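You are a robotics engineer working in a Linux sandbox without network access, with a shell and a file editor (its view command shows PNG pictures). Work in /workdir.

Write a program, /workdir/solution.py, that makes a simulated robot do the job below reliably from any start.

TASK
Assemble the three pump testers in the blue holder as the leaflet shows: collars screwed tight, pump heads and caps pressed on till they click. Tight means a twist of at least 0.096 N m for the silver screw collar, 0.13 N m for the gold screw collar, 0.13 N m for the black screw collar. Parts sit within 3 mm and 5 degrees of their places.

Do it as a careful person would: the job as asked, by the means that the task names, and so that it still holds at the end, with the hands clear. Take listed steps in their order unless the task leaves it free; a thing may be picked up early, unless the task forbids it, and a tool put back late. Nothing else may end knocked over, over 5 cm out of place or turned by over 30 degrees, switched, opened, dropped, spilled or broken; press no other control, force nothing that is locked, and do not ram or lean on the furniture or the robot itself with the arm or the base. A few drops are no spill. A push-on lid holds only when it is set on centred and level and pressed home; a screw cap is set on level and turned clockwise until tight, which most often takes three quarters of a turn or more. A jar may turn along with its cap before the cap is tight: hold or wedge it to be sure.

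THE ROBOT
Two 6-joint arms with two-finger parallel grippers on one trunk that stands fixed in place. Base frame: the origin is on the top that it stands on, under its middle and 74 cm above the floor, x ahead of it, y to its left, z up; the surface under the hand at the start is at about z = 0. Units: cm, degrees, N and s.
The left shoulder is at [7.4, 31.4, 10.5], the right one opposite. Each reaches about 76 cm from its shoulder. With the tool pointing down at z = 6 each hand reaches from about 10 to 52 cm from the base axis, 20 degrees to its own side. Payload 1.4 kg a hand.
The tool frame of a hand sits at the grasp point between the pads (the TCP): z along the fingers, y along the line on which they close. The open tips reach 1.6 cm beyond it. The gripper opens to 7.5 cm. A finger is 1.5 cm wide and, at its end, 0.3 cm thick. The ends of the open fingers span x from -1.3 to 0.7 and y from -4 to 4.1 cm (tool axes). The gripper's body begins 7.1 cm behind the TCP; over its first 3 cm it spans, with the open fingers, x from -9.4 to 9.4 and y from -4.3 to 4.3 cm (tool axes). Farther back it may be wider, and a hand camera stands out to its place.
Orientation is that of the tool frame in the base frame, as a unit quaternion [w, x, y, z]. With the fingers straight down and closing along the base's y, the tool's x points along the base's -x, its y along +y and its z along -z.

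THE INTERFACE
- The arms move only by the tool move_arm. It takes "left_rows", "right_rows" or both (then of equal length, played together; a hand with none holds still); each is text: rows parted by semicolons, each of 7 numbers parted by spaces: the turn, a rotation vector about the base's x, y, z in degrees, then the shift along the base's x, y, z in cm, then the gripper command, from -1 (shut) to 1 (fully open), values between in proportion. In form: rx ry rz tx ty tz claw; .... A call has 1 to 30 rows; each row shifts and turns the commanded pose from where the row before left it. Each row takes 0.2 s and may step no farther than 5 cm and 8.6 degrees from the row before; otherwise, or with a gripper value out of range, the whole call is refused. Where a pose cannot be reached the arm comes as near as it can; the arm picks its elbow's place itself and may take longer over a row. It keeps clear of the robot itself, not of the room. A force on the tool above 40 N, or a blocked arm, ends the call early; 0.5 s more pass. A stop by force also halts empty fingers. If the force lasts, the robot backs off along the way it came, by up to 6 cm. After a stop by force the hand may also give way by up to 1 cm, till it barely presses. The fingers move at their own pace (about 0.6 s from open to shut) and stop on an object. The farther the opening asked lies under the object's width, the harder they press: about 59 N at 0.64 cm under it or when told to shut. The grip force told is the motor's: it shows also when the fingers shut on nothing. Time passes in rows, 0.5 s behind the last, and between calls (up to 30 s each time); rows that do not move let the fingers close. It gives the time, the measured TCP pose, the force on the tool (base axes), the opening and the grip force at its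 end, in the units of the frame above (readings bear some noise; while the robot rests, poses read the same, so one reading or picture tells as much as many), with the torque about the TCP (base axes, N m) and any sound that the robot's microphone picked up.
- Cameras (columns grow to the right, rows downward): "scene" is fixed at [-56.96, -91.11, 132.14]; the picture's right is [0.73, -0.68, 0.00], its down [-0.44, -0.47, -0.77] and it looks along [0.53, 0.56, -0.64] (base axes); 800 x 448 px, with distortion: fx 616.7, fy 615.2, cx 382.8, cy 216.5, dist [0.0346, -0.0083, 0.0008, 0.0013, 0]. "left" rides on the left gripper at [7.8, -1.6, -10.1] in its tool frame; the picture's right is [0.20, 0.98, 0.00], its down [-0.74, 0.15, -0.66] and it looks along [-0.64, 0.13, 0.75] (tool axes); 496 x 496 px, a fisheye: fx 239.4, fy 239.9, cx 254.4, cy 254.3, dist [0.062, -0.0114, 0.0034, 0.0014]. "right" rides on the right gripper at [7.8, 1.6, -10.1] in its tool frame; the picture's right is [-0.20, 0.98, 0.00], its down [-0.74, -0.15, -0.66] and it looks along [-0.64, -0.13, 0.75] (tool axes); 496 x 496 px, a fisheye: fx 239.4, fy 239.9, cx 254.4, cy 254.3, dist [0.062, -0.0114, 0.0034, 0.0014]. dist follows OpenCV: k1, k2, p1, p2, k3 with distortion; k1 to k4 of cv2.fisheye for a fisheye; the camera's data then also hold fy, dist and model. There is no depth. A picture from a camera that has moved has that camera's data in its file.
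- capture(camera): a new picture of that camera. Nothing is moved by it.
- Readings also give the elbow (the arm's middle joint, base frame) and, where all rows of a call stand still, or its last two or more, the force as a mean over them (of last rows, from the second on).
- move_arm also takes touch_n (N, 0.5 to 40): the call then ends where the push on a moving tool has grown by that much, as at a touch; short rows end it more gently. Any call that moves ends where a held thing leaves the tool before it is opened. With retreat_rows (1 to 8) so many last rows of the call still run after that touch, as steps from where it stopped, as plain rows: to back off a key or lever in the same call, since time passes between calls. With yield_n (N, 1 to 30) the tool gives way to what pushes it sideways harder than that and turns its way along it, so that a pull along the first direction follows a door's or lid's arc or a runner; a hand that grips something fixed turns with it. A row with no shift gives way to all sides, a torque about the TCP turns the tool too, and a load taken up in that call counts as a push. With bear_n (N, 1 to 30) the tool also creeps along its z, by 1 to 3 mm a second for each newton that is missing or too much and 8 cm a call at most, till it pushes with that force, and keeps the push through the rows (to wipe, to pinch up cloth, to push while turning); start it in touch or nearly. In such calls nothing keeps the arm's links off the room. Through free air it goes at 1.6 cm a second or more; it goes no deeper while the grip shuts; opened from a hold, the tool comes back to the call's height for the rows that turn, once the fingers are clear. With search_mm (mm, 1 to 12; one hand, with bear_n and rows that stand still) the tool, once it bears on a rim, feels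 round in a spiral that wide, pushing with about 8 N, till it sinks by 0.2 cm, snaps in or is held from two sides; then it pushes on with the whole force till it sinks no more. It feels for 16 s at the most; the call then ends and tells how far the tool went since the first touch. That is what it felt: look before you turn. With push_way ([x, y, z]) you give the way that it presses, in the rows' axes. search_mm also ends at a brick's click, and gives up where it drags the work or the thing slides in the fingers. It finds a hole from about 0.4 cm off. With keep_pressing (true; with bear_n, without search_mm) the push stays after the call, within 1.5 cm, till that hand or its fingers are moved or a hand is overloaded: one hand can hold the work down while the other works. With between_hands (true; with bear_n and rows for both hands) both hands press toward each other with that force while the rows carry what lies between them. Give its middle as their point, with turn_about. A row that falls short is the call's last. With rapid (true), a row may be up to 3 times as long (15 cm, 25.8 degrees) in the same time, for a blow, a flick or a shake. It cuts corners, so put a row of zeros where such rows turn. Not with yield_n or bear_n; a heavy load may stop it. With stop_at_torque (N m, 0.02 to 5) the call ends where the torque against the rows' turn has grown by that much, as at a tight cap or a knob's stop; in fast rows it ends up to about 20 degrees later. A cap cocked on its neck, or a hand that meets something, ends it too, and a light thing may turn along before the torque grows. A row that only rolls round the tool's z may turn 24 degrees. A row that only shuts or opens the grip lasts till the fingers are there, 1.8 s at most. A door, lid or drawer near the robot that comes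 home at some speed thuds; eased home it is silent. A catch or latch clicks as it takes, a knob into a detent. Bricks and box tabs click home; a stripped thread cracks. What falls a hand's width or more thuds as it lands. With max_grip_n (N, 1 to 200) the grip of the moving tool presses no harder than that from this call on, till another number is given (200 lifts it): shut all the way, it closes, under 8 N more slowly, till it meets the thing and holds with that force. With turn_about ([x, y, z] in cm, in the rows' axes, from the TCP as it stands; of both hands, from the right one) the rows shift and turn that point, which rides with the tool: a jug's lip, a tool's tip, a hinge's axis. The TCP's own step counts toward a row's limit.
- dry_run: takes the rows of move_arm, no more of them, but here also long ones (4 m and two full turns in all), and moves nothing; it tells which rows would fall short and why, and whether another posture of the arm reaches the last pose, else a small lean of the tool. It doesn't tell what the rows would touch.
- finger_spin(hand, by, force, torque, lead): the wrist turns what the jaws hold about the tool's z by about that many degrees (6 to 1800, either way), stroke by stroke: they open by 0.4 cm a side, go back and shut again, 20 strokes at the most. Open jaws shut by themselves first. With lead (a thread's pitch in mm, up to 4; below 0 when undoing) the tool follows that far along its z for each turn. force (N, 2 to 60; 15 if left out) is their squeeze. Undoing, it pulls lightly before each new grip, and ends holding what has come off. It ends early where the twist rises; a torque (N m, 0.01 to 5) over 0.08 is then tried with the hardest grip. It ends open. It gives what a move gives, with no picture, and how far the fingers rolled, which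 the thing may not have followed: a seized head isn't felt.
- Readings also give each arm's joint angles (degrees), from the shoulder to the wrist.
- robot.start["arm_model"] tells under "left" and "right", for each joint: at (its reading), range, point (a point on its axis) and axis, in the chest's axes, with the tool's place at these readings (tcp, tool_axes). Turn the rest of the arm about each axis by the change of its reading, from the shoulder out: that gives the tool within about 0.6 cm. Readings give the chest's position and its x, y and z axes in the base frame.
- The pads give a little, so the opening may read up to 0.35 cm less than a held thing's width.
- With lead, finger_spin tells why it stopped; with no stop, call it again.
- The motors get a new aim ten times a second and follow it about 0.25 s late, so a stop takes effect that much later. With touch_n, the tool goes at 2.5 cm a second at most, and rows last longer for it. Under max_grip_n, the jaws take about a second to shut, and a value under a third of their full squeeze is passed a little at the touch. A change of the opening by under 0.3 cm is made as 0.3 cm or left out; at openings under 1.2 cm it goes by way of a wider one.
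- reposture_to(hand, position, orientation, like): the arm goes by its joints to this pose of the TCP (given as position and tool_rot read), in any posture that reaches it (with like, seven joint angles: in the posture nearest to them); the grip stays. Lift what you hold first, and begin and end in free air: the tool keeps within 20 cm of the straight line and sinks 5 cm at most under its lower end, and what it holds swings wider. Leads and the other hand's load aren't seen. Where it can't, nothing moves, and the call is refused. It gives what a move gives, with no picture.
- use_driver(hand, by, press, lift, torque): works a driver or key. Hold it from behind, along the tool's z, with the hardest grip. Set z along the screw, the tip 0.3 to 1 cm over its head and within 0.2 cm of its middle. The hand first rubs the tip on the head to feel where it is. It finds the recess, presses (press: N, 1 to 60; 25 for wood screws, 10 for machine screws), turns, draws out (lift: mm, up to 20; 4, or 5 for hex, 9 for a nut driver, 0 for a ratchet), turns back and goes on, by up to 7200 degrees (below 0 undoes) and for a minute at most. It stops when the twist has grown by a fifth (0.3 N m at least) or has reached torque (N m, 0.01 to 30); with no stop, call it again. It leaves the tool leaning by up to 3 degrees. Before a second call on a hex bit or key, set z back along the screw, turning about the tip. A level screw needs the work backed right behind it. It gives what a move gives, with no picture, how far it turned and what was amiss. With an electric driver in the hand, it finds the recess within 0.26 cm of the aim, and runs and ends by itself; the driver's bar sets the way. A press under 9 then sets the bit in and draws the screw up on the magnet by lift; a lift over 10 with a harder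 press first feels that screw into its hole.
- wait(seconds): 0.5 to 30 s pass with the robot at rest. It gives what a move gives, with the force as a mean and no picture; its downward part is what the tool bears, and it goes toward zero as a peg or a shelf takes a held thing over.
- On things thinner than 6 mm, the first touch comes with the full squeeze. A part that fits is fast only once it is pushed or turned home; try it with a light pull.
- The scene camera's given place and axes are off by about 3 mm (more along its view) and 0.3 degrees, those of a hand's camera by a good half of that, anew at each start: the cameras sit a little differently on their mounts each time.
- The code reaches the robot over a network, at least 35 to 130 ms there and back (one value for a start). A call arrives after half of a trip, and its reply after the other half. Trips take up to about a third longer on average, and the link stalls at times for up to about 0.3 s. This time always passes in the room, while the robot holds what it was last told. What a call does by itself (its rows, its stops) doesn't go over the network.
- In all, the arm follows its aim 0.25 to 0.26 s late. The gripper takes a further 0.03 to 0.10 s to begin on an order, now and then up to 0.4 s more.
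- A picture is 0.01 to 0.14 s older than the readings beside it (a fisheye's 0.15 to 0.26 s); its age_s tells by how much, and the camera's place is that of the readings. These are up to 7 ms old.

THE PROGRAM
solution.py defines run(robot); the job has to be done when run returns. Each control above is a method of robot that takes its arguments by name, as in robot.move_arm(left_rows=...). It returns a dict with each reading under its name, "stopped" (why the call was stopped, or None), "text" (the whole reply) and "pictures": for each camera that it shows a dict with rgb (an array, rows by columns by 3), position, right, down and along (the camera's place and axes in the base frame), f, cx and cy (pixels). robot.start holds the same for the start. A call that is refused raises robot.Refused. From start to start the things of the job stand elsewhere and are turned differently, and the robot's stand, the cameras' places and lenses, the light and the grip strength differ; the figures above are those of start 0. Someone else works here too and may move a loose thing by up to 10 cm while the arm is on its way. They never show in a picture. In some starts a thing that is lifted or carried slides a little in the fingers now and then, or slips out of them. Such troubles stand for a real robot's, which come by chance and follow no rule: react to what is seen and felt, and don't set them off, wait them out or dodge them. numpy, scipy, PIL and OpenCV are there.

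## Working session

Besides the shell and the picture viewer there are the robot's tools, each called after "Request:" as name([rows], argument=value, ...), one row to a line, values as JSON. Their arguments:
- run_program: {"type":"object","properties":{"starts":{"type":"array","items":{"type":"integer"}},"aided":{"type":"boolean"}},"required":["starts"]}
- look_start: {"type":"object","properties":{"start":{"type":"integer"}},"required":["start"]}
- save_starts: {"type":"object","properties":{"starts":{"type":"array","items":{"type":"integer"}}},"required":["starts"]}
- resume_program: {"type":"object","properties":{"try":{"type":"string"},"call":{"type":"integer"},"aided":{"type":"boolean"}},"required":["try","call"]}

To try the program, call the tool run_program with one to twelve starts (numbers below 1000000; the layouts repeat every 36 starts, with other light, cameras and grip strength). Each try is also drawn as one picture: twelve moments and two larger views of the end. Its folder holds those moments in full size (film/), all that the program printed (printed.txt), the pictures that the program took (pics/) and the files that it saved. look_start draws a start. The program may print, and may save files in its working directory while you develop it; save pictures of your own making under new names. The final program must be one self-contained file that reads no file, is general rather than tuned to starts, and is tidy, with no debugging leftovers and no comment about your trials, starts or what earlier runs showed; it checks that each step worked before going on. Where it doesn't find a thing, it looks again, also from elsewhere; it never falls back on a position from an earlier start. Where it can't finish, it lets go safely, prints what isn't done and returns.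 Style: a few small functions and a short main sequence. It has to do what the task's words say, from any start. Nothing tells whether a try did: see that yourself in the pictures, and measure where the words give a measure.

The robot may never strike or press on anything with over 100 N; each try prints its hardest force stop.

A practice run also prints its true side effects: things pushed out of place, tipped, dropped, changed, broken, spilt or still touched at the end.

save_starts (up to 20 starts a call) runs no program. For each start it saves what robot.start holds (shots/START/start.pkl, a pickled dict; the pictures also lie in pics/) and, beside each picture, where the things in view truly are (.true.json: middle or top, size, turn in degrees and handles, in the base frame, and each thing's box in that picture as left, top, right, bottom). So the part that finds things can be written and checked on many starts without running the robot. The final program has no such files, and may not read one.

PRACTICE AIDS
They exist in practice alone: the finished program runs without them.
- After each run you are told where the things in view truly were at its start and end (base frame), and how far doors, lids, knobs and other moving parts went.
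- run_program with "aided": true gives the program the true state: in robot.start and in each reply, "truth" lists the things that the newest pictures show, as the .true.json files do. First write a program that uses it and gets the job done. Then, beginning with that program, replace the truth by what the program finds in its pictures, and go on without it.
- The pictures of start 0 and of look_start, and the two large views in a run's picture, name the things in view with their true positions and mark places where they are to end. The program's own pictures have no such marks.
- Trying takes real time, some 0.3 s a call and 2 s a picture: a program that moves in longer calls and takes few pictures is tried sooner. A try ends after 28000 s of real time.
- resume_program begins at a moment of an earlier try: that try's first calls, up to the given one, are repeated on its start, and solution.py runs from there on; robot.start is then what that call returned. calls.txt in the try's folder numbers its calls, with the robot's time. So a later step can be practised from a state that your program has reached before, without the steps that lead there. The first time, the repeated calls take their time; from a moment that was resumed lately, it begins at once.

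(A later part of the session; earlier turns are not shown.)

```bash
cd /workdir; cat src/c_cell.py
```

```text
# ---------------------------------------------------------------- the work station

@dataclass(frozen=True)
class Tester:
    """Sizes of the parts of one tester, and where its pocket and its pump are."""
    bottle: str
    colour: str
    pump: str
    pocket_y: float
    rack_y: float
    width: float
    height: float
    pump_length: float
    neck: float
    collar: float
    head: float
    twist: float


TESTERS = (Tester("serum", "silver", "short", 8.5, 25, 3.0, 8.2, 9.9, 1.8, 2.45, 1.5, 0.096),
           Tester("foundation", "gold", "medium", 0.0, 37, 3.5, 9.2, 10.9, 2.1, 2.75, 1.65, 0.13),
           Tester("cleanser", "black", "long", -8.5, 31, 4.2, 10.6, 12.3, 2.4, 3.05, 1.8, 0.13))

# The holder's frame lies on the table under its middle pocket; the pump rack is bolted beside it.
HOLDER_TOP, POCKET_FLOOR, RACK_X, RACK_TOP = 3.2, 0.6, 6.4, 10.7
HOLDER_FACE = (-4.83, 3.61, -13.02, 13.02)
HOLDER_MARKS = np.vstack([outline(rectangle(*HOLDER_FACE, HOLDER_TOP), (14, 40, 14, 40))] + [
    outline(rectangle(-s, s, t.pocket_y - s, t.pocket_y + s, HOLDER_TOP), [7] * 4, -1)
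    for t in TESTERS for s in [t.width / 2 + 0.04]])
HOLDER_CORNERS = grid(HOLDER_FACE[:2], HOLDER_FACE[2:], (POCKET_FLOOR, HOLDER_TOP))
LEAN = turn(1, 30 * DEG)
LEAFLET = [Solid(vec(7.6, 0, 13.2), vec(0.3, 21, 15.3), 0, LEAN), box((0, -21, 0), (19.3, 21, 0.4)),
           box((9, -13, 0), (17, 13, 14))]
STATION = [box((-4.87, -13, 0), (3.66, 13, HOLDER_TOP)), box((-4.87, -15.3, 0), (3.66, 15.3, 0.3)),
           box((-3.6, -14.9, 0), (2.4, 14.9, 0.8)), box((4.3, 21.4, 9.5), (8.5, 40.6, RACK_TOP)),
           box((4.4, 21.9, 0), (8.4, 22.8, 10)), box((4.4, 39.2, 0), (8.4, 40.1, 10)),
           box((4.1, 19.7, 0), (8.6, 42.3, 0.3)), box((5.6, 20, 0), (7.2, 42, 0.8)),
           Solid(vec(21.1, 23, 13.2), vec(0.3, 21, 15.3), 0, LEAN.T), box((9.3, 2, 0), (28.6, 44, 0.25))]
STATION += [Solid(vec(16.2, y, 10), vec(1.8, 0.3, 10.6), 0, turn(1, 0.26)) for y in (10.4, 35.6)]
IRONING_BOARD = [box((-10, 60.5, 0), (28, 120, 14.5)), box((-4, 76, 0), (30, 88, 29))]
LEEWAY = 0.25  # by how much a hold may come closer to things than their rough shapes allow
TABLE_PATCHES = (21, 0, 99), (2, 0, 15), (2, 70, 25), (2, -70, 25)  # near edge, middle and half width


class Cell:
    """What the robot knows: its arms, what stands fixed on the table, and the parts."""

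    def __init__(self, robot):
        self.robot = robot
        self.arms = [Arm(robot, name) for name in SIDE]
        self.holder, self.leaflet, self.stand = None, None, np.zeros(3)  # poses (x, y, yaw) on the table
        self.parts, self.views = [], []
        self.tried = []  # rows (part's name, arm, tool's place, tool's axes) of the holds used so far
        self.leeway = LEEWAY
        self.unknown_height = 11  # how high things whose place is not known may stand on the table

    def frame(self, holder=None):
        x, y, yaw = self.holder if holder is None else holder
        return vec(x, y, 0), turn(2, yaw)

    def furniture(self, arm=None):
        """What stands fixed, but for the arm's own column; a leaflet not found yet counts wherever it may be."""
        solids = [solid.moved(*self.frame(self.stand)) for solid in STAND]
        solids += [solid.moved(*self.frame()) for solid in STATION + IRONING_BOARD]
        solids += [post(*other.shoulder[:2], COLUMN, 0.5 if other is arm else 14) for other in self.arms]
        leaflets = [self.leaflet] if self.leaflet is not None else [vec(34.5, self.holder[1] - y, 0) for y in (20, 29)]
        return solids + [solid.moved(*self.frame(leaflet)) for leaflet in leaflets for solid in LEAFLET]

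    def solids(self, arm, without=()):
        """All that an arm has to keep clear of; the other arm counts as parked, and as thicker than it is."""
        other = self.arms[arm is self.arms[0]]
        centres, radii = arm_balls(other.shoulder, parked(other.side)[None], vec(-1, 0, -6, 8)[None])
        balls = [post(*c[:2], r, c[2] + r, c[2] - r) for c, r in zip(centres[0, ::2], radii[::2] + 3)]
        unknown = [box((x, y - w, 0), (70, y + w, self.unknown_height)) for x, y, w in TABLE_PATCHES if self.unknown_height]
        return self.furniture(arm) + unknown + self.part_solids([arm.part, *without]) + balls

    def part_solids(self, without=()):
        return [solid for part in self.parts if part.p is not None and part not in without for solid in part.solids()]

    def go(self, arm, p, R):
        """Parks the other arm and takes this one to a pose."""
        self.park(self.arms[arm is self.arms[0]])
        arm.travel(p, R, self.solids(arm))

    def park(self, arm):
        if not arm.is_parked:
            arm.travel(*forward(arm.shoulder, parked(arm.side)), self.solids(arm))


def top_view(view, image, xs, ys, z):
    """An image as seen from above on the level plane z; rows go with x and columns with y."""
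    return sample(image, view.project(np.stack(np.broadcast_arrays(xs[:, None], ys, z), -1)))


def find_holder(cell):
    """Leans the arms back, which lifts them off the table, and looks round for the holder's blue top."""
    xs, ys = np.arange(10, 50, 0.25), np.arange(-55, 55, 0.25)
    blue = np.zeros((len(xs), len(ys)), np.float32)
    for arm in cell.arms:
        arm.swing(arm.aim - vec(0, 28, 0, 0, 0, 0) * DEG)
    for bearing in (-40, -10, 20):
        for arm in cell.arms:
            arm.swing(vec(bearing * arm.side, -42, 120, 55, 90, 0) * DEG)
            view = arm.look()
            blue = np.maximum(blue, top_view(view, np.float32(blueness(view.rgb) > 0.08), xs, ys, 2.6))
        cover = cv2.blur(blue, (104, 36))
        i, j = np.unravel_index(cv2.GaussianBlur(cover, (0, 0), 3).argmax(), cover.shape)
        if cover[i, j] > 0.6:
            cell.holder = vec(xs[i] + 0.6, ys[j], 0)
            break
    for arm in cell.arms:
        arm.swing(parked(arm.side))
    if cell.holder is None:
        raise Hopeless("the blue holder is not to be seen")


def in_camera(marks, R, t):
    return (marks - np.array([t, np.zeros(3), np.zeros(3)])) @ R


def nudged(view, x):
    return view.R @ exp(x[:3]), view.t + x[3:]


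def fit_blue_patch(cell, view, sigma):
    """Nudges a view's pose till the holder's outline covers the blue patch in the picture."""
    p, R = cell.frame()
    _, labels, stats, middles = cv2.connectedComponentsWithStats(np.uint8(cv2.blur(blueness(view.rgb), (3, 3)) > 0.1))
    if len(stats) < 2:
        return np.zeros(6)
    best = 1 + np.argmax(stats[1:, 4] / (1 + (norm(middles[1:] - view.project(p + 3 * UP)) / 50) ** 2))
    border = max(cv2.findContours(np.uint8(labels == best), cv2.RETR_EXTERNAL, cv2.CHAIN_APPROX_NONE)[0], key=len)
    rays = view.rays(border[::4, 0])

    def outside(x):
        Rc, t = nudged(view, x)
        corners = unit((HOLDER_CORNERS @ R.T + p - t) @ Rc)
        hull = corners[cv2.convexHull(np.float32(corners[:, :2] / corners[:, 2:]), returnPoints=False)[:, 0]]
        sides = unit(np.cross(hull, np.roll(hull, 1, 0)))
        return 120 * (rays @ (sides.T * np.sign(sides @ corners.mean(0)))).min(1)

    x = np.zeros(6)
    for robust in (20, 5, 1):
        x = solve(outside, x, sigma, np.zeros(6), robust, 5)[0]
    return x


def fit_holder(cell, view, sigma, x=np.zeros(6), reaches=(4, 2.5, 2.5)):
    """Nudges a view's pose onto the edges of the holder's top; gives the nudge and the edge points that fit."""
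    p, R = cell.frame()
    marks = HOLDER_MARKS @ R.T + np.array([p, np.zeros(3), np.zeros(3)])
    marks = marks[visible(view, marks[:, 0], cell.part_solids())]
    if len(marks) < 30:
        return x, []
    for reach in reaches:
        at, normal = edge_normals(view, in_camera(marks, *nudged(view, x)))
        colours = profiles(view.rgb, at, normal, reach)
        top = np.median(colours[:, -8:], 1)
        change = norm(colours - top[:, None])
        offset, strength = steepest((change[:, :-6] - change[:, 6:])[:, 5:-5], reach)
        good = (strength > 4) & (blueness(top) > 0.08)
        edges = np.c_[(marks[:, 0] - p) @ R, at + offset[:, None] * normal, normal][good]
        x = solve(lambda x: edge_misses(view, *nudged(view, x), edges, (p, R)) / 0.4,
                  x, sigma, np.zeros(6), reach / 2.5, 3)[0]
    return x, edges[np.abs(edge_misses(view, *nudged(view, x), edges, (p, R))) < 0.6]


def edge_misses(view, Rc, t, edges, frame):
    """Pixels by which points of a thing miss their edges; rows of `edges` are (point, pixel, normal)."""
    seen = view.lens((edges[:, :3] @ frame[1].T + frame[0] - t) @ Rc)
    return ((seen - edges[:, 3:5]) * edges[:, 5:]).sum(1)


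def behind(solids, eye, points):
    """Which points are hidden from an eye by solids."""
    line = points[None] if eye is None else eye + np.linspace(0.1, 0.97, 40)[:, None, None] * (points - eye)
    hidden = np.zeros(len(points), bool)
    for solid in solids:
        hidden |= (solid.distance(line) < 0.15).any(0)
    return hidden


def past_hand(arm, width, X):
    """Which points (in the frame of the arm's camera) are in the picture and not behind the hand."""
    t, M = arm.camera_mount()
    balls = hand_balls(arm.side, width)[len(BOOM):]
    centres = (balls[:, :3] - t) @ M
    apart = np.arccos(np.clip(unit(X) @ unit(centres).T, -1, 1)) - np.arcsin(balls[:, 3] / norm(centres))
    framed = (unit(X)[..., 2] > 0.45) & (np.abs(unit(X)[..., :2]).max(-1) < 0.815)
    return framed & ((apart > 0.015) | (norm(X)[..., None] < norm(centres) - balls[:, 3])).all(-1)


def visible(view, points, hiding):
    return past_hand(view.arm, view.width, (points - view.t) @ view.R) & ~behind(hiding, view.t, points)


def matching_rays(views):
    """Rows (i, j, ray in view i, ray in view j) for the features that pairs of views share."""
    features, rows = [], [np.zeros((0, 8))]
    for view in views:
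        grey = cv2.cvtColor(np.uint8(view.rgb), cv2.COLOR_RGB2GRAY)
        points, looks = cv2.SIFT_create(600, contrastThreshold=0.02).detectAndCompute(grey, None)
        rays = view.rays(np.array([point.pt for point in points]) - 0.25)
        clear = past_hand(view.arm, view.width, 60 * rays)
        features.append((rays[clear], unit(looks[clear])))
    for i, j in combinations(range(len(views)), 2):
        unlike = 1 - features[i][1] @ features[j][1].T
        best, second = np.partition(unlike, 1, 1)[:, :2].T
        a, b = features[i][0], features[j][0][unlike.argmin(1)]
        u, v = a @ views[i].R.T, b @ views[j].R.T
        good = (best < 0.56 * second) & (np.abs(skew(u, v, views[i].t - views[j].t)) < 1.5 * DEG) & ((u * v).sum(1) > 0.7)
        if good.sum() >= 4:
            rows.append(np.c_[np.tile([i, j], (len(a), 1)), a, b][good][:40])
    return np.vstack(rows)


def skew(u, v, baseline):
    """The angle by which rays from two eyes miss each other."""
    a, b = np.cross(unit(baseline), u), np.cross(unit(baseline), v)
    return (a * v).sum(1) / np.sqrt((a * a + b * b).sum(1) + 1e-9)


def calibrate(cell, matches=np.zeros((0, 8))):
    """Fits both arms' calibrations and the holder's pose to its edges and to matching features."""
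    motors = np.array([view.motors for view in cell.views])
    i, j = matches[:, :2].T.astype(int)

    def cameras(x):
        Rc, t = np.zeros((len(motors), 3, 3)), np.zeros((len(motors), 3))
        for arm, calibration in zip(cell.arms, x[3:].reshape(2, -1)):
            own = np.array([view.arm is arm for view in cell.views])
            Rc[own], t[own] = arm.camera(motors[own], calibration)
        return Rc, t

    def misses(x):
        Rc, t = cameras(x)
        u, v = (np.einsum("nij,nj->ni", Rc[k], ray) for k, ray in ((i, matches[:, 2:5]), (j, matches[:, 5:])))
        return np.concatenate([skew(u, v, t[i] - t[j]) / (0.3 * DEG)] + [
            edge_misses(view, Rc[k], t[k], view.edges[::3], cell.frame(x[:3])) / 1.2
            for k, view in enumerate(cell.views) if len(view.edges)])

    x = np.r_[cell.holder, cell.arms[0].calibration, cell.arms[1].calibration]
    sigma = np.r_[2, 2, 0.3 * DEG, CALIBRATION_SIGMA, CALIBRATION_SIGMA]
    for robust in (30, 4, 1):
        x = solve(misses, x, sigma, np.r_[x[:2], 0, CALIBRATION_MEAN, CALIBRATION_MEAN], robust, 2)[0]
    cell.holder = x[:3]
    for arm, calibration in zip(cell.arms, x[3:].reshape(2, -1)):
        arm.calibration = calibration
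    for view, Rc, t in zip(cell.views, *cameras(x)):
        view.R, view.t = Rc, t


def sight_holder(cell, view):
    """Finds the holder's edges in a picture taken from a pose that may be well off."""
    sigma = np.repeat([3 * DEG, 1.2], 3)
    fits = [fit_holder(cell, view, sigma, x, (8, 5, 3, 2.5, 2.5))[1] for x in (np.zeros(6), fit_blue_patch(cell, view, sigma))]
    edges = max(fits, key=len)
    view.edges = edges if len(edges) >= 120 else []
    return len(view.edges) > 0


def viewpoints(cell, arm, margin, useful):
    """Free tool poses at random for which `useful` holds, with the poses of the camera there."""
    r, bearing, z, yaw, tilt = RANDOM.uniform((14, -1.75, 13, -1.7, -0.1), (60, 1.75, 36, 1.7, 1.2), (40000, 5)).T
    p = np.c_[r * np.cos(bearing), r * np.sin(bearing), z] + arm.shoulder * vec(1, 1, 0)
    R = attitude(bearing + yaw, tilt)
    t, M = arm.camera_mount()
    poses = p, R, R @ M, p + R @ t
    kept = np.flatnonzero(arm.slack(inverse(arm.shoulder, p, R)) > 3 * DEG)
    kept = kept[useful(poses[2][kept], poses[3][kept])][:1200]
    kept = kept[arm.clearance(inverse(arm.shoulder, p[kept], R[kept]), cell.solids(arm)) > margin] if len(kept) else kept
    return [values[kept] for values in poses]


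def calibrate_arm(cell, arm, wanted=6):
    """Looks at the holder from postures as unlike each other as can be."""
    centre, axes = cell.frame()
    corners = HOLDER_CORNERS[1::2] @ axes.T + centre

    def shows_holder(Rc, t):
        rays = unit((corners - t[:, None]) @ Rc)
        return ((rays[..., 2] > 0.58) & (rays[..., 1] < -0.13)).all(1) & (t[:, 2] > 0.5 * norm(t - centre))

    p, R, _, t = viewpoints(cell, arm, 3.4, shows_holder)
    distance = norm(t - centre)
    q = inverse(arm.shoulder, p, R) * vec(1, 1, 1, 1, 1, 0.6)
    novelty, seen = np.full(len(q), 1.5), 0
    for _ in range(2 * wanted if len(q) else 0):
        i = np.argmax(novelty - 0.03 * distance)
        novelty = np.minimum(novelty, norm(q - q[i]))
        cell.go(arm, p[i], R[i])
        cell.views.append(arm.look())
        if sight_holder(cell, cell.views[-1]):
            seen += 1
            calibrate(cell)
        if seen == wanted:
            break
    if seen < 3:
        raise Trouble(f"the {arm.name} camera cannot make out the holder")


def table_points(cell, arm):
    """Points all over the arm's half of the table."""
    points = grid(np.arange(2, 52, 3.0), cell.holder[1] + np.arange(-57, 56, 3.0), [1.0])
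    return points[points[:, 1] * arm.side > -4]


def sight(arm, Rc, t, points):
    """How well points show (0 to 1) from poses of an arm's camera, if only its hand is in the way."""
    X = (points - t[:, None]) @ Rc
    rays = unit(X)
    clear = (rays[..., 1] < -0.12) & (rays[..., 2] > 0.52) & (np.abs(rays[..., :2]).max(-1) < 0.8)
    return clear * np.clip((t[:, None, 2] / norm(X) - 0.35) * 3, 0, 1) * np.clip((62 - norm(X)) / 25, 0, 1)


def survey(cell, arm, points, views):
    """Adds to the views till they show the points well from two sides, as far as the arm can."""
    fixed = cell.furniture() + cell.part_solids()
    points = points[~behind(fixed, None, points)]
    p, R, Rc, t = viewpoints(cell, arm, 2.6, lambda Rc, t: sight(arm, Rc, t, points[::9]).sum(1) > 0.5)
    quality = sight(arm, Rc, t, points)
    for _ in range(8 if len(p) else 0):
        need = np.full(len(points), 2.2)
        for view in views:
            need -= sight(view.arm, view.R[None], view.t[None], points)[0] * ~behind(fixed, view.t, points)
        apart = np.min([norm(t - view.t) for view in views], 0, initial=10) / 10
        gain = np.minimum(quality, np.maximum(need, 0)) @ np.maximum(need, 0) * apart
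        i = np.argmax(gain)
        if gain[i] < 0.015 * len(points):
            break
        quality[i] = 0
        cell.go(arm, p[i], R[i])
        views.append(arm.look())
```

```bash
cd /workdir; cat src/d_parts.py src/e_sight.py
```

```text
# ---------------------------------------------------------------- the parts

KINDS = ("bottle", "pump", "collar", "head", "cap")
NECK_HEIGHT, FLANGE = 1.5, 0.15


def circle(radius, z):
    """Points round a level circle, with its directions there."""
    R = turn(2, np.linspace(0, 2 * np.pi, int(8 * radius) + 8, endpoint=False))
    return np.stack([radius * R[..., 0] + z * UP, R[..., 1]], 1)


@dataclass(frozen=True)
class Grasp:
    """Where on a part's axis the fingers close and on what width; a twist makes them close along that axis."""
    height: float
    width: float
    twist: float = 0.0
    roll: float = 0.0
    short: float = 0.0  # by how much they stop short, to pinch with their very ends


@dataclass(eq=False)
class Part:
    """A part with its pose: z runs up its axis from its seat, x points to its label or nozzle."""
    kind: str
    tester: Tester
    p: np.ndarray = None
    R: np.ndarray = None
    sureness: float = 0.0  # how sure it is which way the labels or the open end face
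    missed: tuple = ()  # the places at which it has gone missing, the latest first
    fell: bool = False
    engaged: bool = False  # it is on its thread or half pressed on, and must not be lifted
    turned: float = 0.0  # how far it has been screwed on
    done: bool = False

    def __str__(self):
        return f"{self.tester.bottle} {self.kind}"

    def sections(self):
        """Rows (radius, bottom, top) up the axis; a bottle's first is square."""
        t = self.tester
        return {"bottle": [(t.width / 2, 0, t.height - NECK_HEIGHT), (t.neck / 2, t.height - NECK_HEIGHT, t.height)],
                "pump": [(0.15, 2.7 - t.pump_length, -2), (0.5, -2, 0), (t.neck / 2 - 0.05, 0, FLANGE),
                         (0.57, FLANGE, 1.5), (0.25, 1.5, 2.7)],
                "collar": [(t.collar / 2 + 0.15, 0, 0.5), (t.collar / 2, 0.5, 1.8)],
                "head": [(t.head / 2, 0, 1.6)],
                "cap": [(t.collar / 2 + 0.22, 0, 5)]}[self.kind]

    def rings(self):
        """Rows (radius, height) of the circles that show on it besides its sections' rims."""
        t, r = self.tester, self.sections()[0][0]
        return {"bottle": [(t.neck / 2 - 0.33, t.height)], "collar": [(0.66, 1.8)],
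                "cap": [(r, 0.95), (r - 0.27, 5)]}.get(self.kind, [])

    @property
    def middle(self):
        return self.p + self.R[:, 2] * (self.sections()[0][1] + self.sections()[-1][2]) / 2

    @property
    def on_table(self):
        return self.toppled or self.middle[2] < (self.tester.height / 2 + 0.3 if self.kind == "bottle" else 3)

    @property
    def toppled(self):
        return self.kind == "bottle" and self.R[2, 2] < 0.95

    def covers(self, points, margin):
        """Which points (in its own frame) lie within it, or less than a margin outside."""
        inside = np.zeros(points.shape[:-1], bool)
        for k, (r, foot, top) in enumerate(self.sections()):
            out = np.abs(points[..., :2]).max(-1) if (self.kind, k) == ("bottle", 0) else norm(points[..., :2])
            inside |= (out < r + margin) & (points[..., 2] > foot - margin) & (points[..., 2] < top + margin)
        return inside

    def marks(self, eye):
        """Points on the edges that it shows to an eye, and the directions of these edges."""
        eye = (eye - self.p) @ self.R
        rows = [circle(r, z) for r, z in self.rings()]
        for k, (r, foot, top) in enumerate(self.sections()):
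            heights = np.linspace(foot, top, int(2 * (top - foot)) + 3)[1:-1]
            if (self.kind, k) == ("bottle", 0):
                rows += [outline(rectangle(-r, r, -r, r, z), [6] * 4)[:, :2] for z in (foot, top)]
                sides = grid((0.05 - r, r - 0.05), (0.05 - r, r - 0.05))
            else:
                rows += [circle(r, foot), circle(r, top)]
                a = np.arctan2(eye[1], eye[0]) + vec(-1, 1) * np.arccos(min(r / norm(eye[:2]), 1))
                sides = r * np.c_[np.cos(a), np.sin(a)]
            rows.append([((*side, z), UP) for side in sides for z in heights])
        points, ways = np.vstack(rows).transpose(1, 0, 2)
        rays = points + np.geomspace(0.1, 9, 14)[:, None, None] * unit(eye - points)
        shown = ~self.covers(rays, -0.02).any(0)
        return points[shown] @ self.R.T + self.p, ways[shown] @ self.R.T

    def patches(self, eye):
        """Its paints, each with points that show this paint to an eye."""
        t, r = self.tester, self.sections()[0][0]
        rings = {"bottle": [(t.bottle, 0.6 * r, 1), (t.bottle, 0.4 * r, t.height - 1.2)],
                 "pump": [(t.colour, 0.3, 0.8), ("silver", 0.3, -1)],
                 "collar": [(t.colour, 0.65 * r, 0.6), (t.colour, 0.8 * r, 1.6)],
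                 "head": [(t.colour, 0.45 * r, 0.6), (t.colour, 0.45 * r, 1.4)],
                 "cap": [(t.colour, r, 0.45), ("silver", 0.6 * r, 2.7)]}[self.kind]
        for paint, radius, z in rings:
            ring = circle(radius, 0)[:, 0] @ self.R.T
            facing = ring[np.argsort(ring @ (self.p - eye))[:7]] if radius == r else ring
            yield paint, self.p + self.R[:, 2] * z + facing

    def stances(self, upset):
        """The ways in which it may rest on the table: as it was laid out, or after a fall."""
        lying = list(turn(2, np.arange(0, 360, 20) * DEG) @ turn(1, (84 if self.kind == "pump" else 90) * DEG))
        standing = list(turn(2, np.arange(0, 90, 15) * DEG)) if self.kind == "bottle" else [np.eye(3)]
        if not upset:
            return lying if self.kind == "cap" else standing
        return lying if self.kind == "pump" else lying + standing + [turn(0, np.pi)]

    def resting(self, spot, R):
        """A copy that rests on the table with its middle (a pump: with its flange) over a spot."""
        r, foot, top = np.array(self.sections()).T
        height = np.max(r * norm(R[:2, 2]) - np.minimum(foot * R[2, 2], top * R[2, 2]))
        centre = 0 if self.kind == "pump" else top[-1] / 2
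        return Part(self.kind, self.tester, vec(*spot[:2] - R[:2, 2] * centre, height), R)

    def go(self, other):
        self.p, self.R = other.p, other.R

    def lost(self, why, fell=False):
        """Forgets its pose; gives the trouble to raise."""
        self.missed, self.fell, self.p = (self.middle, *self.missed), fell, None
        self.sureness, self.engaged, self.turned, self.done = 0.0, False, 0.0, False
        return Trouble(f"the {self} {why}")

    def eludes(self, why):
        """Gives the trouble to raise when it cannot be taken; a toppled one may have shifted, and has to be found anew."""
        return self.lost(why, fell=True) if self.toppled else Trouble(f"the {self} {why}")

    def placed(self, p, R):
        """A copy, taken from one frame into another."""
        return Part(self.kind, self.tester, p + R @ self.p, R @ self.R)

    def moved(self, motion):
        """A copy, shifted and turned about its middle."""
        R = exp(motion[3:])
        return Part(self.kind, self.tester, self.middle + motion[:3] + R @ (self.p - self.middle), R @ self.R)

    def solids(self):
        solids = [post(0, 0, r, top, foot) for r, foot, top in self.sections()]
        if self.kind == "bottle":
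            solids[0] = Solid(solids[0].centre, solids[0].half + solids[0].radius * vec(1, 1, 0))
        return [solid.moved(self.p, self.R) for solid in solids]

    def balls(self):
        """Balls (x, y, z, radius) that cover it."""
        wide = 1.3 if self.kind == "bottle" else 1
        return np.array([(*self.p + self.R[:, 2] * z, r * wide) for r, foot, top in self.sections()
                         for z in np.linspace(foot + 0.6 * r, top - 0.3 * r, int((top - foot) / 1.2) + 1)])

    def grasps(self):
        """The ways in which fingers can hold it; the first serves for seating it."""
        t, wide, rolls = self.tester, 2 * self.sections()[0][0], (-13 * DEG, 13 * DEG)
        return {"bottle": [Grasp(t.height - 3.2, wide), Grasp(t.height - 0.35, t.neck), Grasp(t.height - 2.3, wide),
                           Grasp(t.height / 2 - 1.2, wide), Grasp(0.9, wide)], "pump": [Grasp(1.35, 1.14)],
                "collar": [Grasp(1.55, t.collar)] + [Grasp(1.7, t.collar, roll=roll) for roll in rolls],
                "head": [Grasp(1.1, wide), Grasp(0.9, wide, short=0.4)] + [Grasp(1.45, wide, roll=roll) for roll in rolls],
                "cap": [Grasp(3.6, wide), Grasp(2, wide), Grasp(2.5, 5, twist=np.pi / 2)]}[self.kind]

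    def seated(self, cell):
        """A copy at its place in the finished tester."""
        t = self.tester
        mouth = POCKET_FLOOR + t.height
        z = {"bottle": POCKET_FLOOR, "pump": mouth, "collar": mouth - 1.3, "head": mouth + 1.8, "cap": mouth - 0.9}[self.kind]
        p, R = cell.frame()
        return Part(self.kind, t, p + R @ vec(0, t.pocket_y, z), R)

    def gates(self):
        """Rows (height above its seat, free drop below, play) of the edges on which it may catch on its way down."""
        return {"bottle": [(HOLDER_TOP - POCKET_FLOOR, 1.6, 0.18)], "pump": [(self.tester.pump_length - 2.7, 3.8, 0.6), (2, 2, 0.2)],
                "collar": [(2.7, 1.1, 0.5), (1.5, 0.9, 0.18)], "head": [(0.8, 0.7, 0.2)],
                "cap": [(4.3, 1.2, 0.6), (1.45, 1.2, 0.19)]}[self.kind]

    def ledge(self):
        """How far aside of its seat it is sure to land on what stands there, and at what height above the seat."""
        return {"bottle": (0.7, HOLDER_TOP - POCKET_FLOOR), "collar": (self.tester.collar / 2 - 0.05, 3.93),
                "head": (0.6, 0.8), "cap": (self.tester.collar / 2 - 0.1, 4.3)}[self.kind]

    @property
    def rise(self):
        """How far above this place it is clear of what holds it."""
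        seated = {"bottle": 5, "pump": self.tester.pump_length - 1.2, "collar": 5.3, "head": 2.4, "cap": 5.8}[self.kind]
        return 4 if self.on_table and self.kind != "bottle" else seated

    def racked(self, cell):
        """A copy of a pump at its place in the rack."""
        p, R = cell.frame()
        return Part(self.kind, self.tester, p + R @ vec(RACK_X, self.tester.rack_y, RACK_TOP), R)


# ---------------------------------------------------------------- seeing the parts

# Shades (see below) of the bottles, of the metal and plastic parts and of the holder, less those of the wood.
PAINTS = {"serum": (-0.8, -1.05, -1.6), "foundation": (-0.2, 0.5, -0.15), "cleanser": (-0.3, -1.4, 0.8),
          "silver": (-0.15, -0.7, -0.17), "gold": (-0.45, 1.5, 0.63), "black": (-1.2, -0.75, -0.22),
          "wood": (-0.1, 0, 0), "blue": (-0.7, -2.9, -0.2)}
PAINT_SPREAD = vec(0.4, 0.4, 0.22)
MOTIONS = np.eye(6)


def shades(rgb):
    """Brightness, redness over blueness, and greenness, on a logarithmic scale."""
    return np.log(rgb + 8) @ np.float32([[1, 9, -7], [1, 0, 14], [1, -9, -7]]) / 3


def edge_field(view):
    """How sharply an edge stands out at each pixel, as a vector at twice the edge's angle."""
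    if view.field is None:
        image = cv2.GaussianBlur(shades(view.rgb) * np.float32([1, 0.4, 0.3]), (0, 0), 0.7)
        gx, gy = (cv2.Scharr(image, cv2.CV_32F, *order) / 32 for order in ((1, 0), (0, 1)))
        energy = cv2.GaussianBlur((gx * gx + gy * gy).sum(2), (0, 0), 2.5) + 0.025 ** 2
        view.field = np.dstack([(gy * gy - gx * gx).sum(2), -2 * (gx * gy).sum(2)]) / energy[..., None]
    return view.field


def wood_shade(view):
    if view.wood is None:
        seen = shades(view.rgb[10:300:5, ::5]).reshape(-1, 3)
        wooden = seen[(seen[:, 1] > 0.9) & (seen[:, 0] > 3.8)]
        view.wood = np.median(wooden, 0) if len(wooden) > 60 else vec(4.9, 1.3, 0.2)
    return view.wood


def edge_fit(part, view, motions, hiding=()):
    """How well the part's edges agree with a picture after each small motion (shift, turn)."""
    points, ways = part.marks(view.t)
    shown = visible(view, points, hiding)
    if shown.sum() < 8:
        return np.zeros(len(motions))
    points, ways = points[shown], ways[shown]
    way = unit(view.project(points + 0.01 * ways) - view.project(points))
    doubled = np.c_[way[:, 0] ** 2 - way[:, 1] ** 2, 2 * way[:, 0] * way[:, 1]]
    moved = (points - part.middle) @ exp(motions[:, 3:]).transpose(0, 2, 1) + part.middle + motions[:, None, :3]
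    fits = np.tanh(0.6 * (sample(edge_field(view), view.project(moved)) * doubled).sum(-1))
    return fits.sum(1) / max(len(points), len(shown) / 2)


def fit(part, view, ranges, steps, hiding=()):
    """The part moved, by up to the given motions either way, to where it fits a picture best; and how well."""
    ranges = np.array(ranges)
    for _ in range(3):
        motions = grid(*[np.linspace(-1, 1, n) for n in steps]) @ ranges
        scores = edge_fit(part, view, motions, hiding)
        part = part.moved(motions[scores.argmax()])
        ranges, steps = ranges * 1.5 / (np.array(steps)[:, None] - 1), [5] * len(steps)
    return part, scores.max()


def paint_chance(view, paint, colours):
    """For colours in a picture, the chance that they are those of the paint."""
    seen = shades(colours) - wood_shade(view)
    likeness = {name: 1 / (1 + norm((seen - shade) / PAINT_SPREAD) ** 2) ** 2 for name, shade in PAINTS.items()}
    return likeness[paint] / sum(likeness.values())


def paint_shares(view, paint, points):
    return paint_chance(view, paint, sample(view.rgb, view.project(points)))


def paint_fit(part, view, hiding=()):
    """How well a picture shows the part's own colours at its place, and wood beside it (0 to 1)."""

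    def share(paint, points):
        points = points[~behind(hiding, view.t, points)]
        return paint_shares(view, paint, points).mean() if len(points) else 0.4

    ring = circle(part.sections()[0][0] + 1.2, 0)[:, 0] + part.middle * vec(1, 1, 0)
    beside_it = share("wood", ring[np.argsort(norm(ring - view.t))[:len(ring) // 2]])
    return np.prod([share(*patch) ** 0.5 for patch in part.patches(view.t)]) * (0.65 + 0.35 * beside_it)


def label_evidence(bottle, view, hiding):
    """How much a picture speaks for the labels, with their red strips, being on the bottle's x faces."""
    r, evidence = bottle.tester.width / 2, 0.0
    strips = grid(bottle.tester.height - 4.6 + vec(-0.4, 0, 0.4, 1.3), np.linspace(0.7 - r, r - 0.7, 7), [r])[:, ::-1]
    for k, R in enumerate(bottle.R @ turn(2, np.arange(4) * np.pi / 2)):
        points = strips @ R.T + bottle.p
        facing = unit(view.t - points[10]) @ R[:, 0]
        if facing > 0.2 and visible(view, points, hiding).mean() > 0.8:
            red, green, _ = np.log(sample(view.rgb, view.project(points)) + 8).T
            redness = np.median((red - green).reshape(4, 7), 1)
            evidence += (-1) ** k * facing * np.clip((redness[:3].max() - redness[3] - 0.2) / 0.15, -1, 2)
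    return evidence


def band_evidence(cap, view, hiding):
    """How much a picture speaks for the band round the cap's open end being where its pose has it."""
    ring = circle(cap.sections()[0][0], 0)[:, 0] @ cap.R.T
    facing = ring[np.argsort(ring @ (cap.p - view.t))[:7]]
    points = cap.p + facing + vec(0.55, 1.5, 3.5, 4.45)[:, None, None] * cap.R[:, 2]
    if visible(view, points.reshape(-1, 3), hiding).mean() < 0.9:
        return 0.0
    steps = np.minimum(norm(np.diff(shades(sample(view.rgb, view.project(points))), axis=0)), 0.8).mean(1)
    return 8 * (steps[0] - steps[2]) * norm(np.cross(unit(view.t - cap.middle), cap.R[:, 2])) ** 4


def orient(cell, part, views):
    """Settles which faces of a bottle bear the labels, or which end of a cap is open."""
    test = {"bottle": label_evidence, "cap": band_evidence}.get(part.kind)
    hiding, evidence = cell.furniture() + cell.part_solids([part]), min(part.sureness, 1.5)
    for view in best_views(views, part.middle, hiding, 8) if test else ():
        seen, score = fit(part, view, 0.6 * MOTIONS[:2], (9, 9), hiding)
        evidence += test(seen, view, hiding) * np.clip(3 * score, 0, 1) * 25 / norm(view.t - part.p)
    if evidence < 0:
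        part.go(part.moved(np.r_[0, 0, 0, part.R[:, 2] * np.pi / 2 if part.kind == "bottle" else part.R[:, 0] * np.pi]))
    part.sureness = abs(evidence)


def oddness(views, xs, ys):
    """A map of how unlike bare wood the table looks in all pictures that show it."""
    points = np.stack(np.broadcast_arrays(xs[:, None], ys, 0.9), -1)
    total, weight = np.zeros((2, len(xs), len(ys)))
    for view in views:
        seen = shades(sample(cv2.GaussianBlur(view.rgb, (0, 0), 0.8), view.project(points)))
        wooden = np.float32(norm((seen - wood_shade(view)) / vec(0.55, 0.6, 0.3)) < 1)[..., None]
        around = cv2.blur(seen * wooden, (31, 31)) / (cv2.blur(wooden, (31, 31))[..., None] + 1e-6)
        quality = sight(view.arm, view.R[None], view.t[None], points.reshape(-1, 3)).reshape(total.shape)
        total += quality * np.log(cv2.blur(np.minimum(norm(seen - around), 0.6), (3, 3)) + 0.02)
        weight += quality
    return np.float32(np.exp(total / (weight + 1e-9)) * (weight > 0.05))


def table_map(cell, views):
    xs, ys = np.arange(2, 56, 0.25), cell.holder[1] + np.arange(-58, 57, 0.25)
    return oddness(views, xs, ys), grid(xs, ys, [0.3]).reshape(len(xs), len(ys), 3)


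def find_fixtures(cell):
    """Fits the leaflet's foot and the plates of the robot's stand to where the bare wood ends."""
    odd, points = table_map(cell, cell.views)

    def level(poses, xs, ys):
        at = grid(xs, ys, [0]) @ turn(2, -poses[:, 2]) + poses[:, None] * vec(1, 1, 0)
        return np.minimum(sample(odd, 4 * (at - points[0, 0])[..., 1::-1]), 0.5).mean(1)

    poses = grid(np.arange(2, 20, 0.4), np.arange(-32, -15, 0.5), np.arange(-12, 13) * DEG) + cell.holder
    width, depth = np.arange(-20.8, 21, 1.3), (0.5, 2, 3.5, 5)
    front = 2 * level(poses, (-0.45, 1.2), width) - level(poses, [-2.05], width)
    sides = level(poses, depth, (-20.3, 20.3)) - level(poses, depth, (-22.5, 22.5))
    cell.leaflet = poses[np.argmax(front + sides / 2)]
    poses, width = grid(np.arange(-3, 3, 0.1), [0], [0]), np.r_[21:40:1.5, -39:-20:1.5]
    cell.stand = poses[np.argmax(level(poses, (9.1, 9.4), width) - level(poses, (10.2, 10.5), width))]


def odd_spots(cell, views, known):
    """Places on the table where something lies that is none of the known solids."""
    odd, points = table_map(cell, views)
    taken = np.min([solid.distance(points) for solid in known], 0) < 0.9
    odd[taken] = 0.05
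    blobs = cv2.GaussianBlur(odd, (0, 0), 2) + cv2.GaussianBlur(odd, (0, 0), 5) - 1.5 * cv2.GaussianBlur(odd, (0, 0), 11)
    peaks = (blobs == maximum_filter(blobs, 15)) & (blobs > 0.1) & ~taken
    return points[peaks][np.argsort(-blobs[peaks])][:45]


def painted_spots(cell, part, views, known, height=None):
    """The places, at a height over the table, at which the pictures agree best on the part's paint."""
    xs, ys = np.arange(2, 56, 0.5), cell.holder[1] + np.arange(-58, 57, 0.5)
    paint, size = (part.tester.bottle, 2.5) if part.kind == "bottle" else (part.tester.colour, 0.9)
    points = grid(xs, ys, [height or size])
    total, weight = np.zeros((2, len(points)))
    for view in views:
        quality = sight(view.arm, view.R[None], view.t[None], points)[0]
        total += quality * paint_shares(view, paint, points)
        weight += quality
    free = np.min([solid.distance(points) for solid in known], 0) > 0.7
    share = cv2.GaussianBlur((free * total / (weight + 0.3)).reshape(len(xs), -1), (0, 0), size)
    peaks = np.flatnonzero((share == maximum_filter(share, 7)) & (share > 0.15))
    return points[peaks[np.argsort(-share.flat[peaks])[:4]]]


def best_views(views, point, hiding, count=5):
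    worth = [sight(view.arm, view.R[None], view.t[None], point[None])[0, 0] / norm(view.t - point) for view in views]
    ranked = (views[i] for i in np.argsort(worth)[::-1] if worth[i] > 0)
    return list(islice((view for view in ranked if not behind(hiding, view.t, point[None])[0]), count))


def weigh(part, views, reach, hiding):
    """The part shifted to where it fits several pictures best, each with some slack; and how well."""
    offsets = np.arange(-reach, reach + 0.01, 0.25)
    motions = grid(offsets, offsets) @ MOTIONS[:2]
    slack = 0.25 * norm(motions[:, None] - motions) ** 2
    fits = np.array([edge_fit(part, view, motions, hiding) - slack for view in views])
    weights = [1 / norm(view.t - part.p) for view in views]
    scores = np.average(fits.max(2), 0, weights)
    best = scores.argmax()
    paints = [paint_fit(part.moved(motions[i]), view, hiding) for i, view in zip(fits[:, best].argmax(1), views)]
    return part.moved(motions[best]), (scores[best] + 0.45 * np.average(paints, 0, weights)) * (1 - 0.3 / len(views))


def recognise(part, spot, views, stances, hiding):
    """The best pose for a part near a spot on the table, and its score."""
    guesses = [part.resting(spot, R) for R in stances]
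    if max(np.mean([paint_shares(view, *list(guess.patches(view.t))[1]) for view in views]) for guess in guesses[::3]) < 0.12:
        return None, 0.0
    best = max((weigh(guess, views[:3], 1.5, hiding) for guess in guesses), key=lambda found: found[1])[0]
    turns = (-10, -5, 0, 5, 10) if part.kind == "bottle" or abs(best.R[2, 2]) < 0.5 else (0,)
    return max((weigh(best.moved(MOTIONS[5] * a * DEG), views, 1, hiding) for a in turns), key=lambda found: found[1])


def find_parts(cell, parts, views, upset=False, enough=0.36):
    """Gives poses to those parts that the pictures show on the table."""
    known, found, places = cell.furniture() + cell.part_solids(parts), [], []
    hints = [(spot, parts) for spot in odd_spots(cell, views, known)]
    hints += [(spot, [part]) for part in parts for spot in painted_spots(cell, part, views, known)]
    for spot, likely in hints:
        near = best_views(views, vec(*spot[:2], 1.3), known)
        hiding = [solid for solid in known if solid.distance(spot + UP) < 4]
        found += [(*recognise(part, spot, near, part.stances(upset), hiding), part) for part in likely if near]
    found = [(guess, score * 0.75 ** sum(norm(guess.middle - place) < 1.5 for place in part.missed), part)
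             for guess, score, part in found if score > 0.25 and min(solid.distance(guess.middle * vec(1, 1, 0.1)) for solid in known) > 0.6]
    for guess, score, part in sorted(found, key=lambda entry: -entry[1]):
        place = next((place for place in places if norm(guess.middle - next(iter(place.values()))[0].middle) < 3), None)
        if place is None:
            places.append(place := {})
        place.setdefault(part, (guess, score))
    scores = np.array([[place.get(part, (None, 0))[1] for place in places] for part in parts])
    for i, j in zip(*linear_sum_assignment(scores, maximize=True)):
        if scores[i, j] > enough:
            parts[i].go(places[j][parts[i]][0])
            orient(cell, parts[i], views)


# ---------------------------------------------------------------- seeing a bottle that has tumbled

def silhouette(view, paint, spot, hiding):
    """An eye, rays round a spot, and their votes on whether they meet the paint. Labels and glare count for little."""
    points = spot + RANDOM.normal(0, 2.8, (600, 3))
    rays, colours = unit(points - view.t), sample(cv2.GaussianBlur(view.rgb, (0, 0), 1), view.project(points))
    own, wood, blue = (paint_chance(view, name, colours) for name in (paint, "wood", "blue"))
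    votes = np.clip(2.5 * own - 0.5, 0, 1.1) - 0.7 * (wood + blue) - 0.1
    shown = visible(view, view.t + rays * (norm(spot - view.t) - 1.5), hiding)
    return view.t, np.float32(rays), np.where(shown, votes, np.maximum(votes, 0))


def overlap(bottle, motions, silhouettes):
    """How well a bottle covers its silhouettes, and stays above the table, after each motion."""
    R, total = exp(motions[:, 3:]) @ bottle.R, 0
    p = bottle.middle + motions[:, :3] - R[..., 2] * bottle.tester.height / 2
    for eye, rays, votes in silhouettes:
        start, ways = np.float32((eye - p)[:, None] @ R).transpose(2, 0, 1), np.float32(R).transpose(2, 0, 1) @ rays.T + 1e-9
        hit = False
        for r, foot, top in bottle.sections():
            a, b = ((np.float32(corner)[:, None, None] - start) / ways for corner in ((-r, -r, foot), (r, r, top)))
            hit |= np.minimum(a, b).max(0) < np.maximum(a, b).min(0)
        total += hit @ votes
    lowest = np.min([p[:, 2] + z * R[:, 2, 2] - r * np.abs(R[:, 2, :2]).sum(1) for r, *ends in bottle.sections() for z in ends], 0)
    return total / sum(np.maximum(votes, 0).sum() + 30 for *_, votes in silhouettes) + 0.2 * np.minimum(lowest + 0.1, 0)


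def evolve(part, score, widest, narrowest, motions=np.zeros((96, 6))):
    """The part after the best motion that turns up as the best ones are varied less and less."""
    for spread in np.geomspace(widest, narrowest, 8):
        best = motions[np.argsort(-score(part, motions))[:len(motions) // 8]].repeat(8, 0)
        noise = RANDOM.normal(0, spread, best.shape) * (np.arange(len(best)) % 8 > 0)[:, None]
        motions = np.c_[best[:, :3] + noise[:, :3], log(exp(0.3 * noise[:, 3:]) @ exp(best[:, 3:]))]
    return part.moved(motions[0])


def tumbled(cell, bottle, spot, views):
    """The pose of any kind in which a bottle near a spot fits the pictures best, and its score."""
    hiding = [solid for solid in cell.furniture() + cell.part_solids([bottle]) if solid.distance(spot) < 12]
    if len(views := best_views(views, spot, [solid for solid in hiding if solid.distance(spot) > 0.5])) < 2:
        return None, 0.0

    def covering(guess, motions):
        return overlap(guess, motions, silhouettes)

    def fitting(guess, motions):
        return covering(guess, motions) + np.mean([edge_fit(guess, view, motions, hiding) for view in views], 0)

    def refined(guess):
        guess = evolve(evolve(guess, covering, 0.7, 0.1), fitting, 0.3, 0.05)
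        edges = [fit(guess, view, [sideways(0.3 * way) for way in view.R.T[:2]], (7, 7), hiding)[1] for view in views]
        return guess, covering(guess, np.zeros((1, 6)))[0] + np.mean(edges)

    best = Part(bottle.kind, bottle.tester, spot - bottle.tester.height / 2 * UP, np.eye(3))
    silhouettes = [silhouette(view, bottle.tester.bottle, spot, hiding) for view in views]
    best = evolve(best, covering, 1.2, 0.2, RANDOM.normal(0, 1.5, (600, 6)))
    silhouettes = [silhouette(view, bottle.tester.bottle, best.middle, hiding) for view in views]
    for rolls in (0, np.pi / 4), (0,), (0,):
        flipped = Part(best.kind, best.tester, best.p + best.R[:, 2] * best.sections()[0][2], best.R @ turn(0, np.pi))
        guesses = [guess.moved(np.r_[0, 0, 0, roll * guess.R[:, 2]]) for guess in (best, flipped) for roll in rolls]
        best, score = max(map(refined, guesses), key=lambda found: found[1])
    return settled(cell, best), score


def settled(cell, bottle):
    """A bottle that about rests on the table with a face, put exactly so; any other as it is."""
    up = bottle.R[2]
    face = np.round(up) * (np.abs(up) > 0.98)
    if not face.any() or STATION[0].moved(*cell.frame()).distance(bottle.middle * vec(1, 1, 0)) == 0:
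        return bottle
    flat = bottle.resting(bottle.middle, Rotation.align_vectors([UP], [bottle.R @ face])[0].as_matrix() @ bottle.R)
    return flat if abs(flat.middle[2] - bottle.middle[2]) < 0.6 else bottle
```

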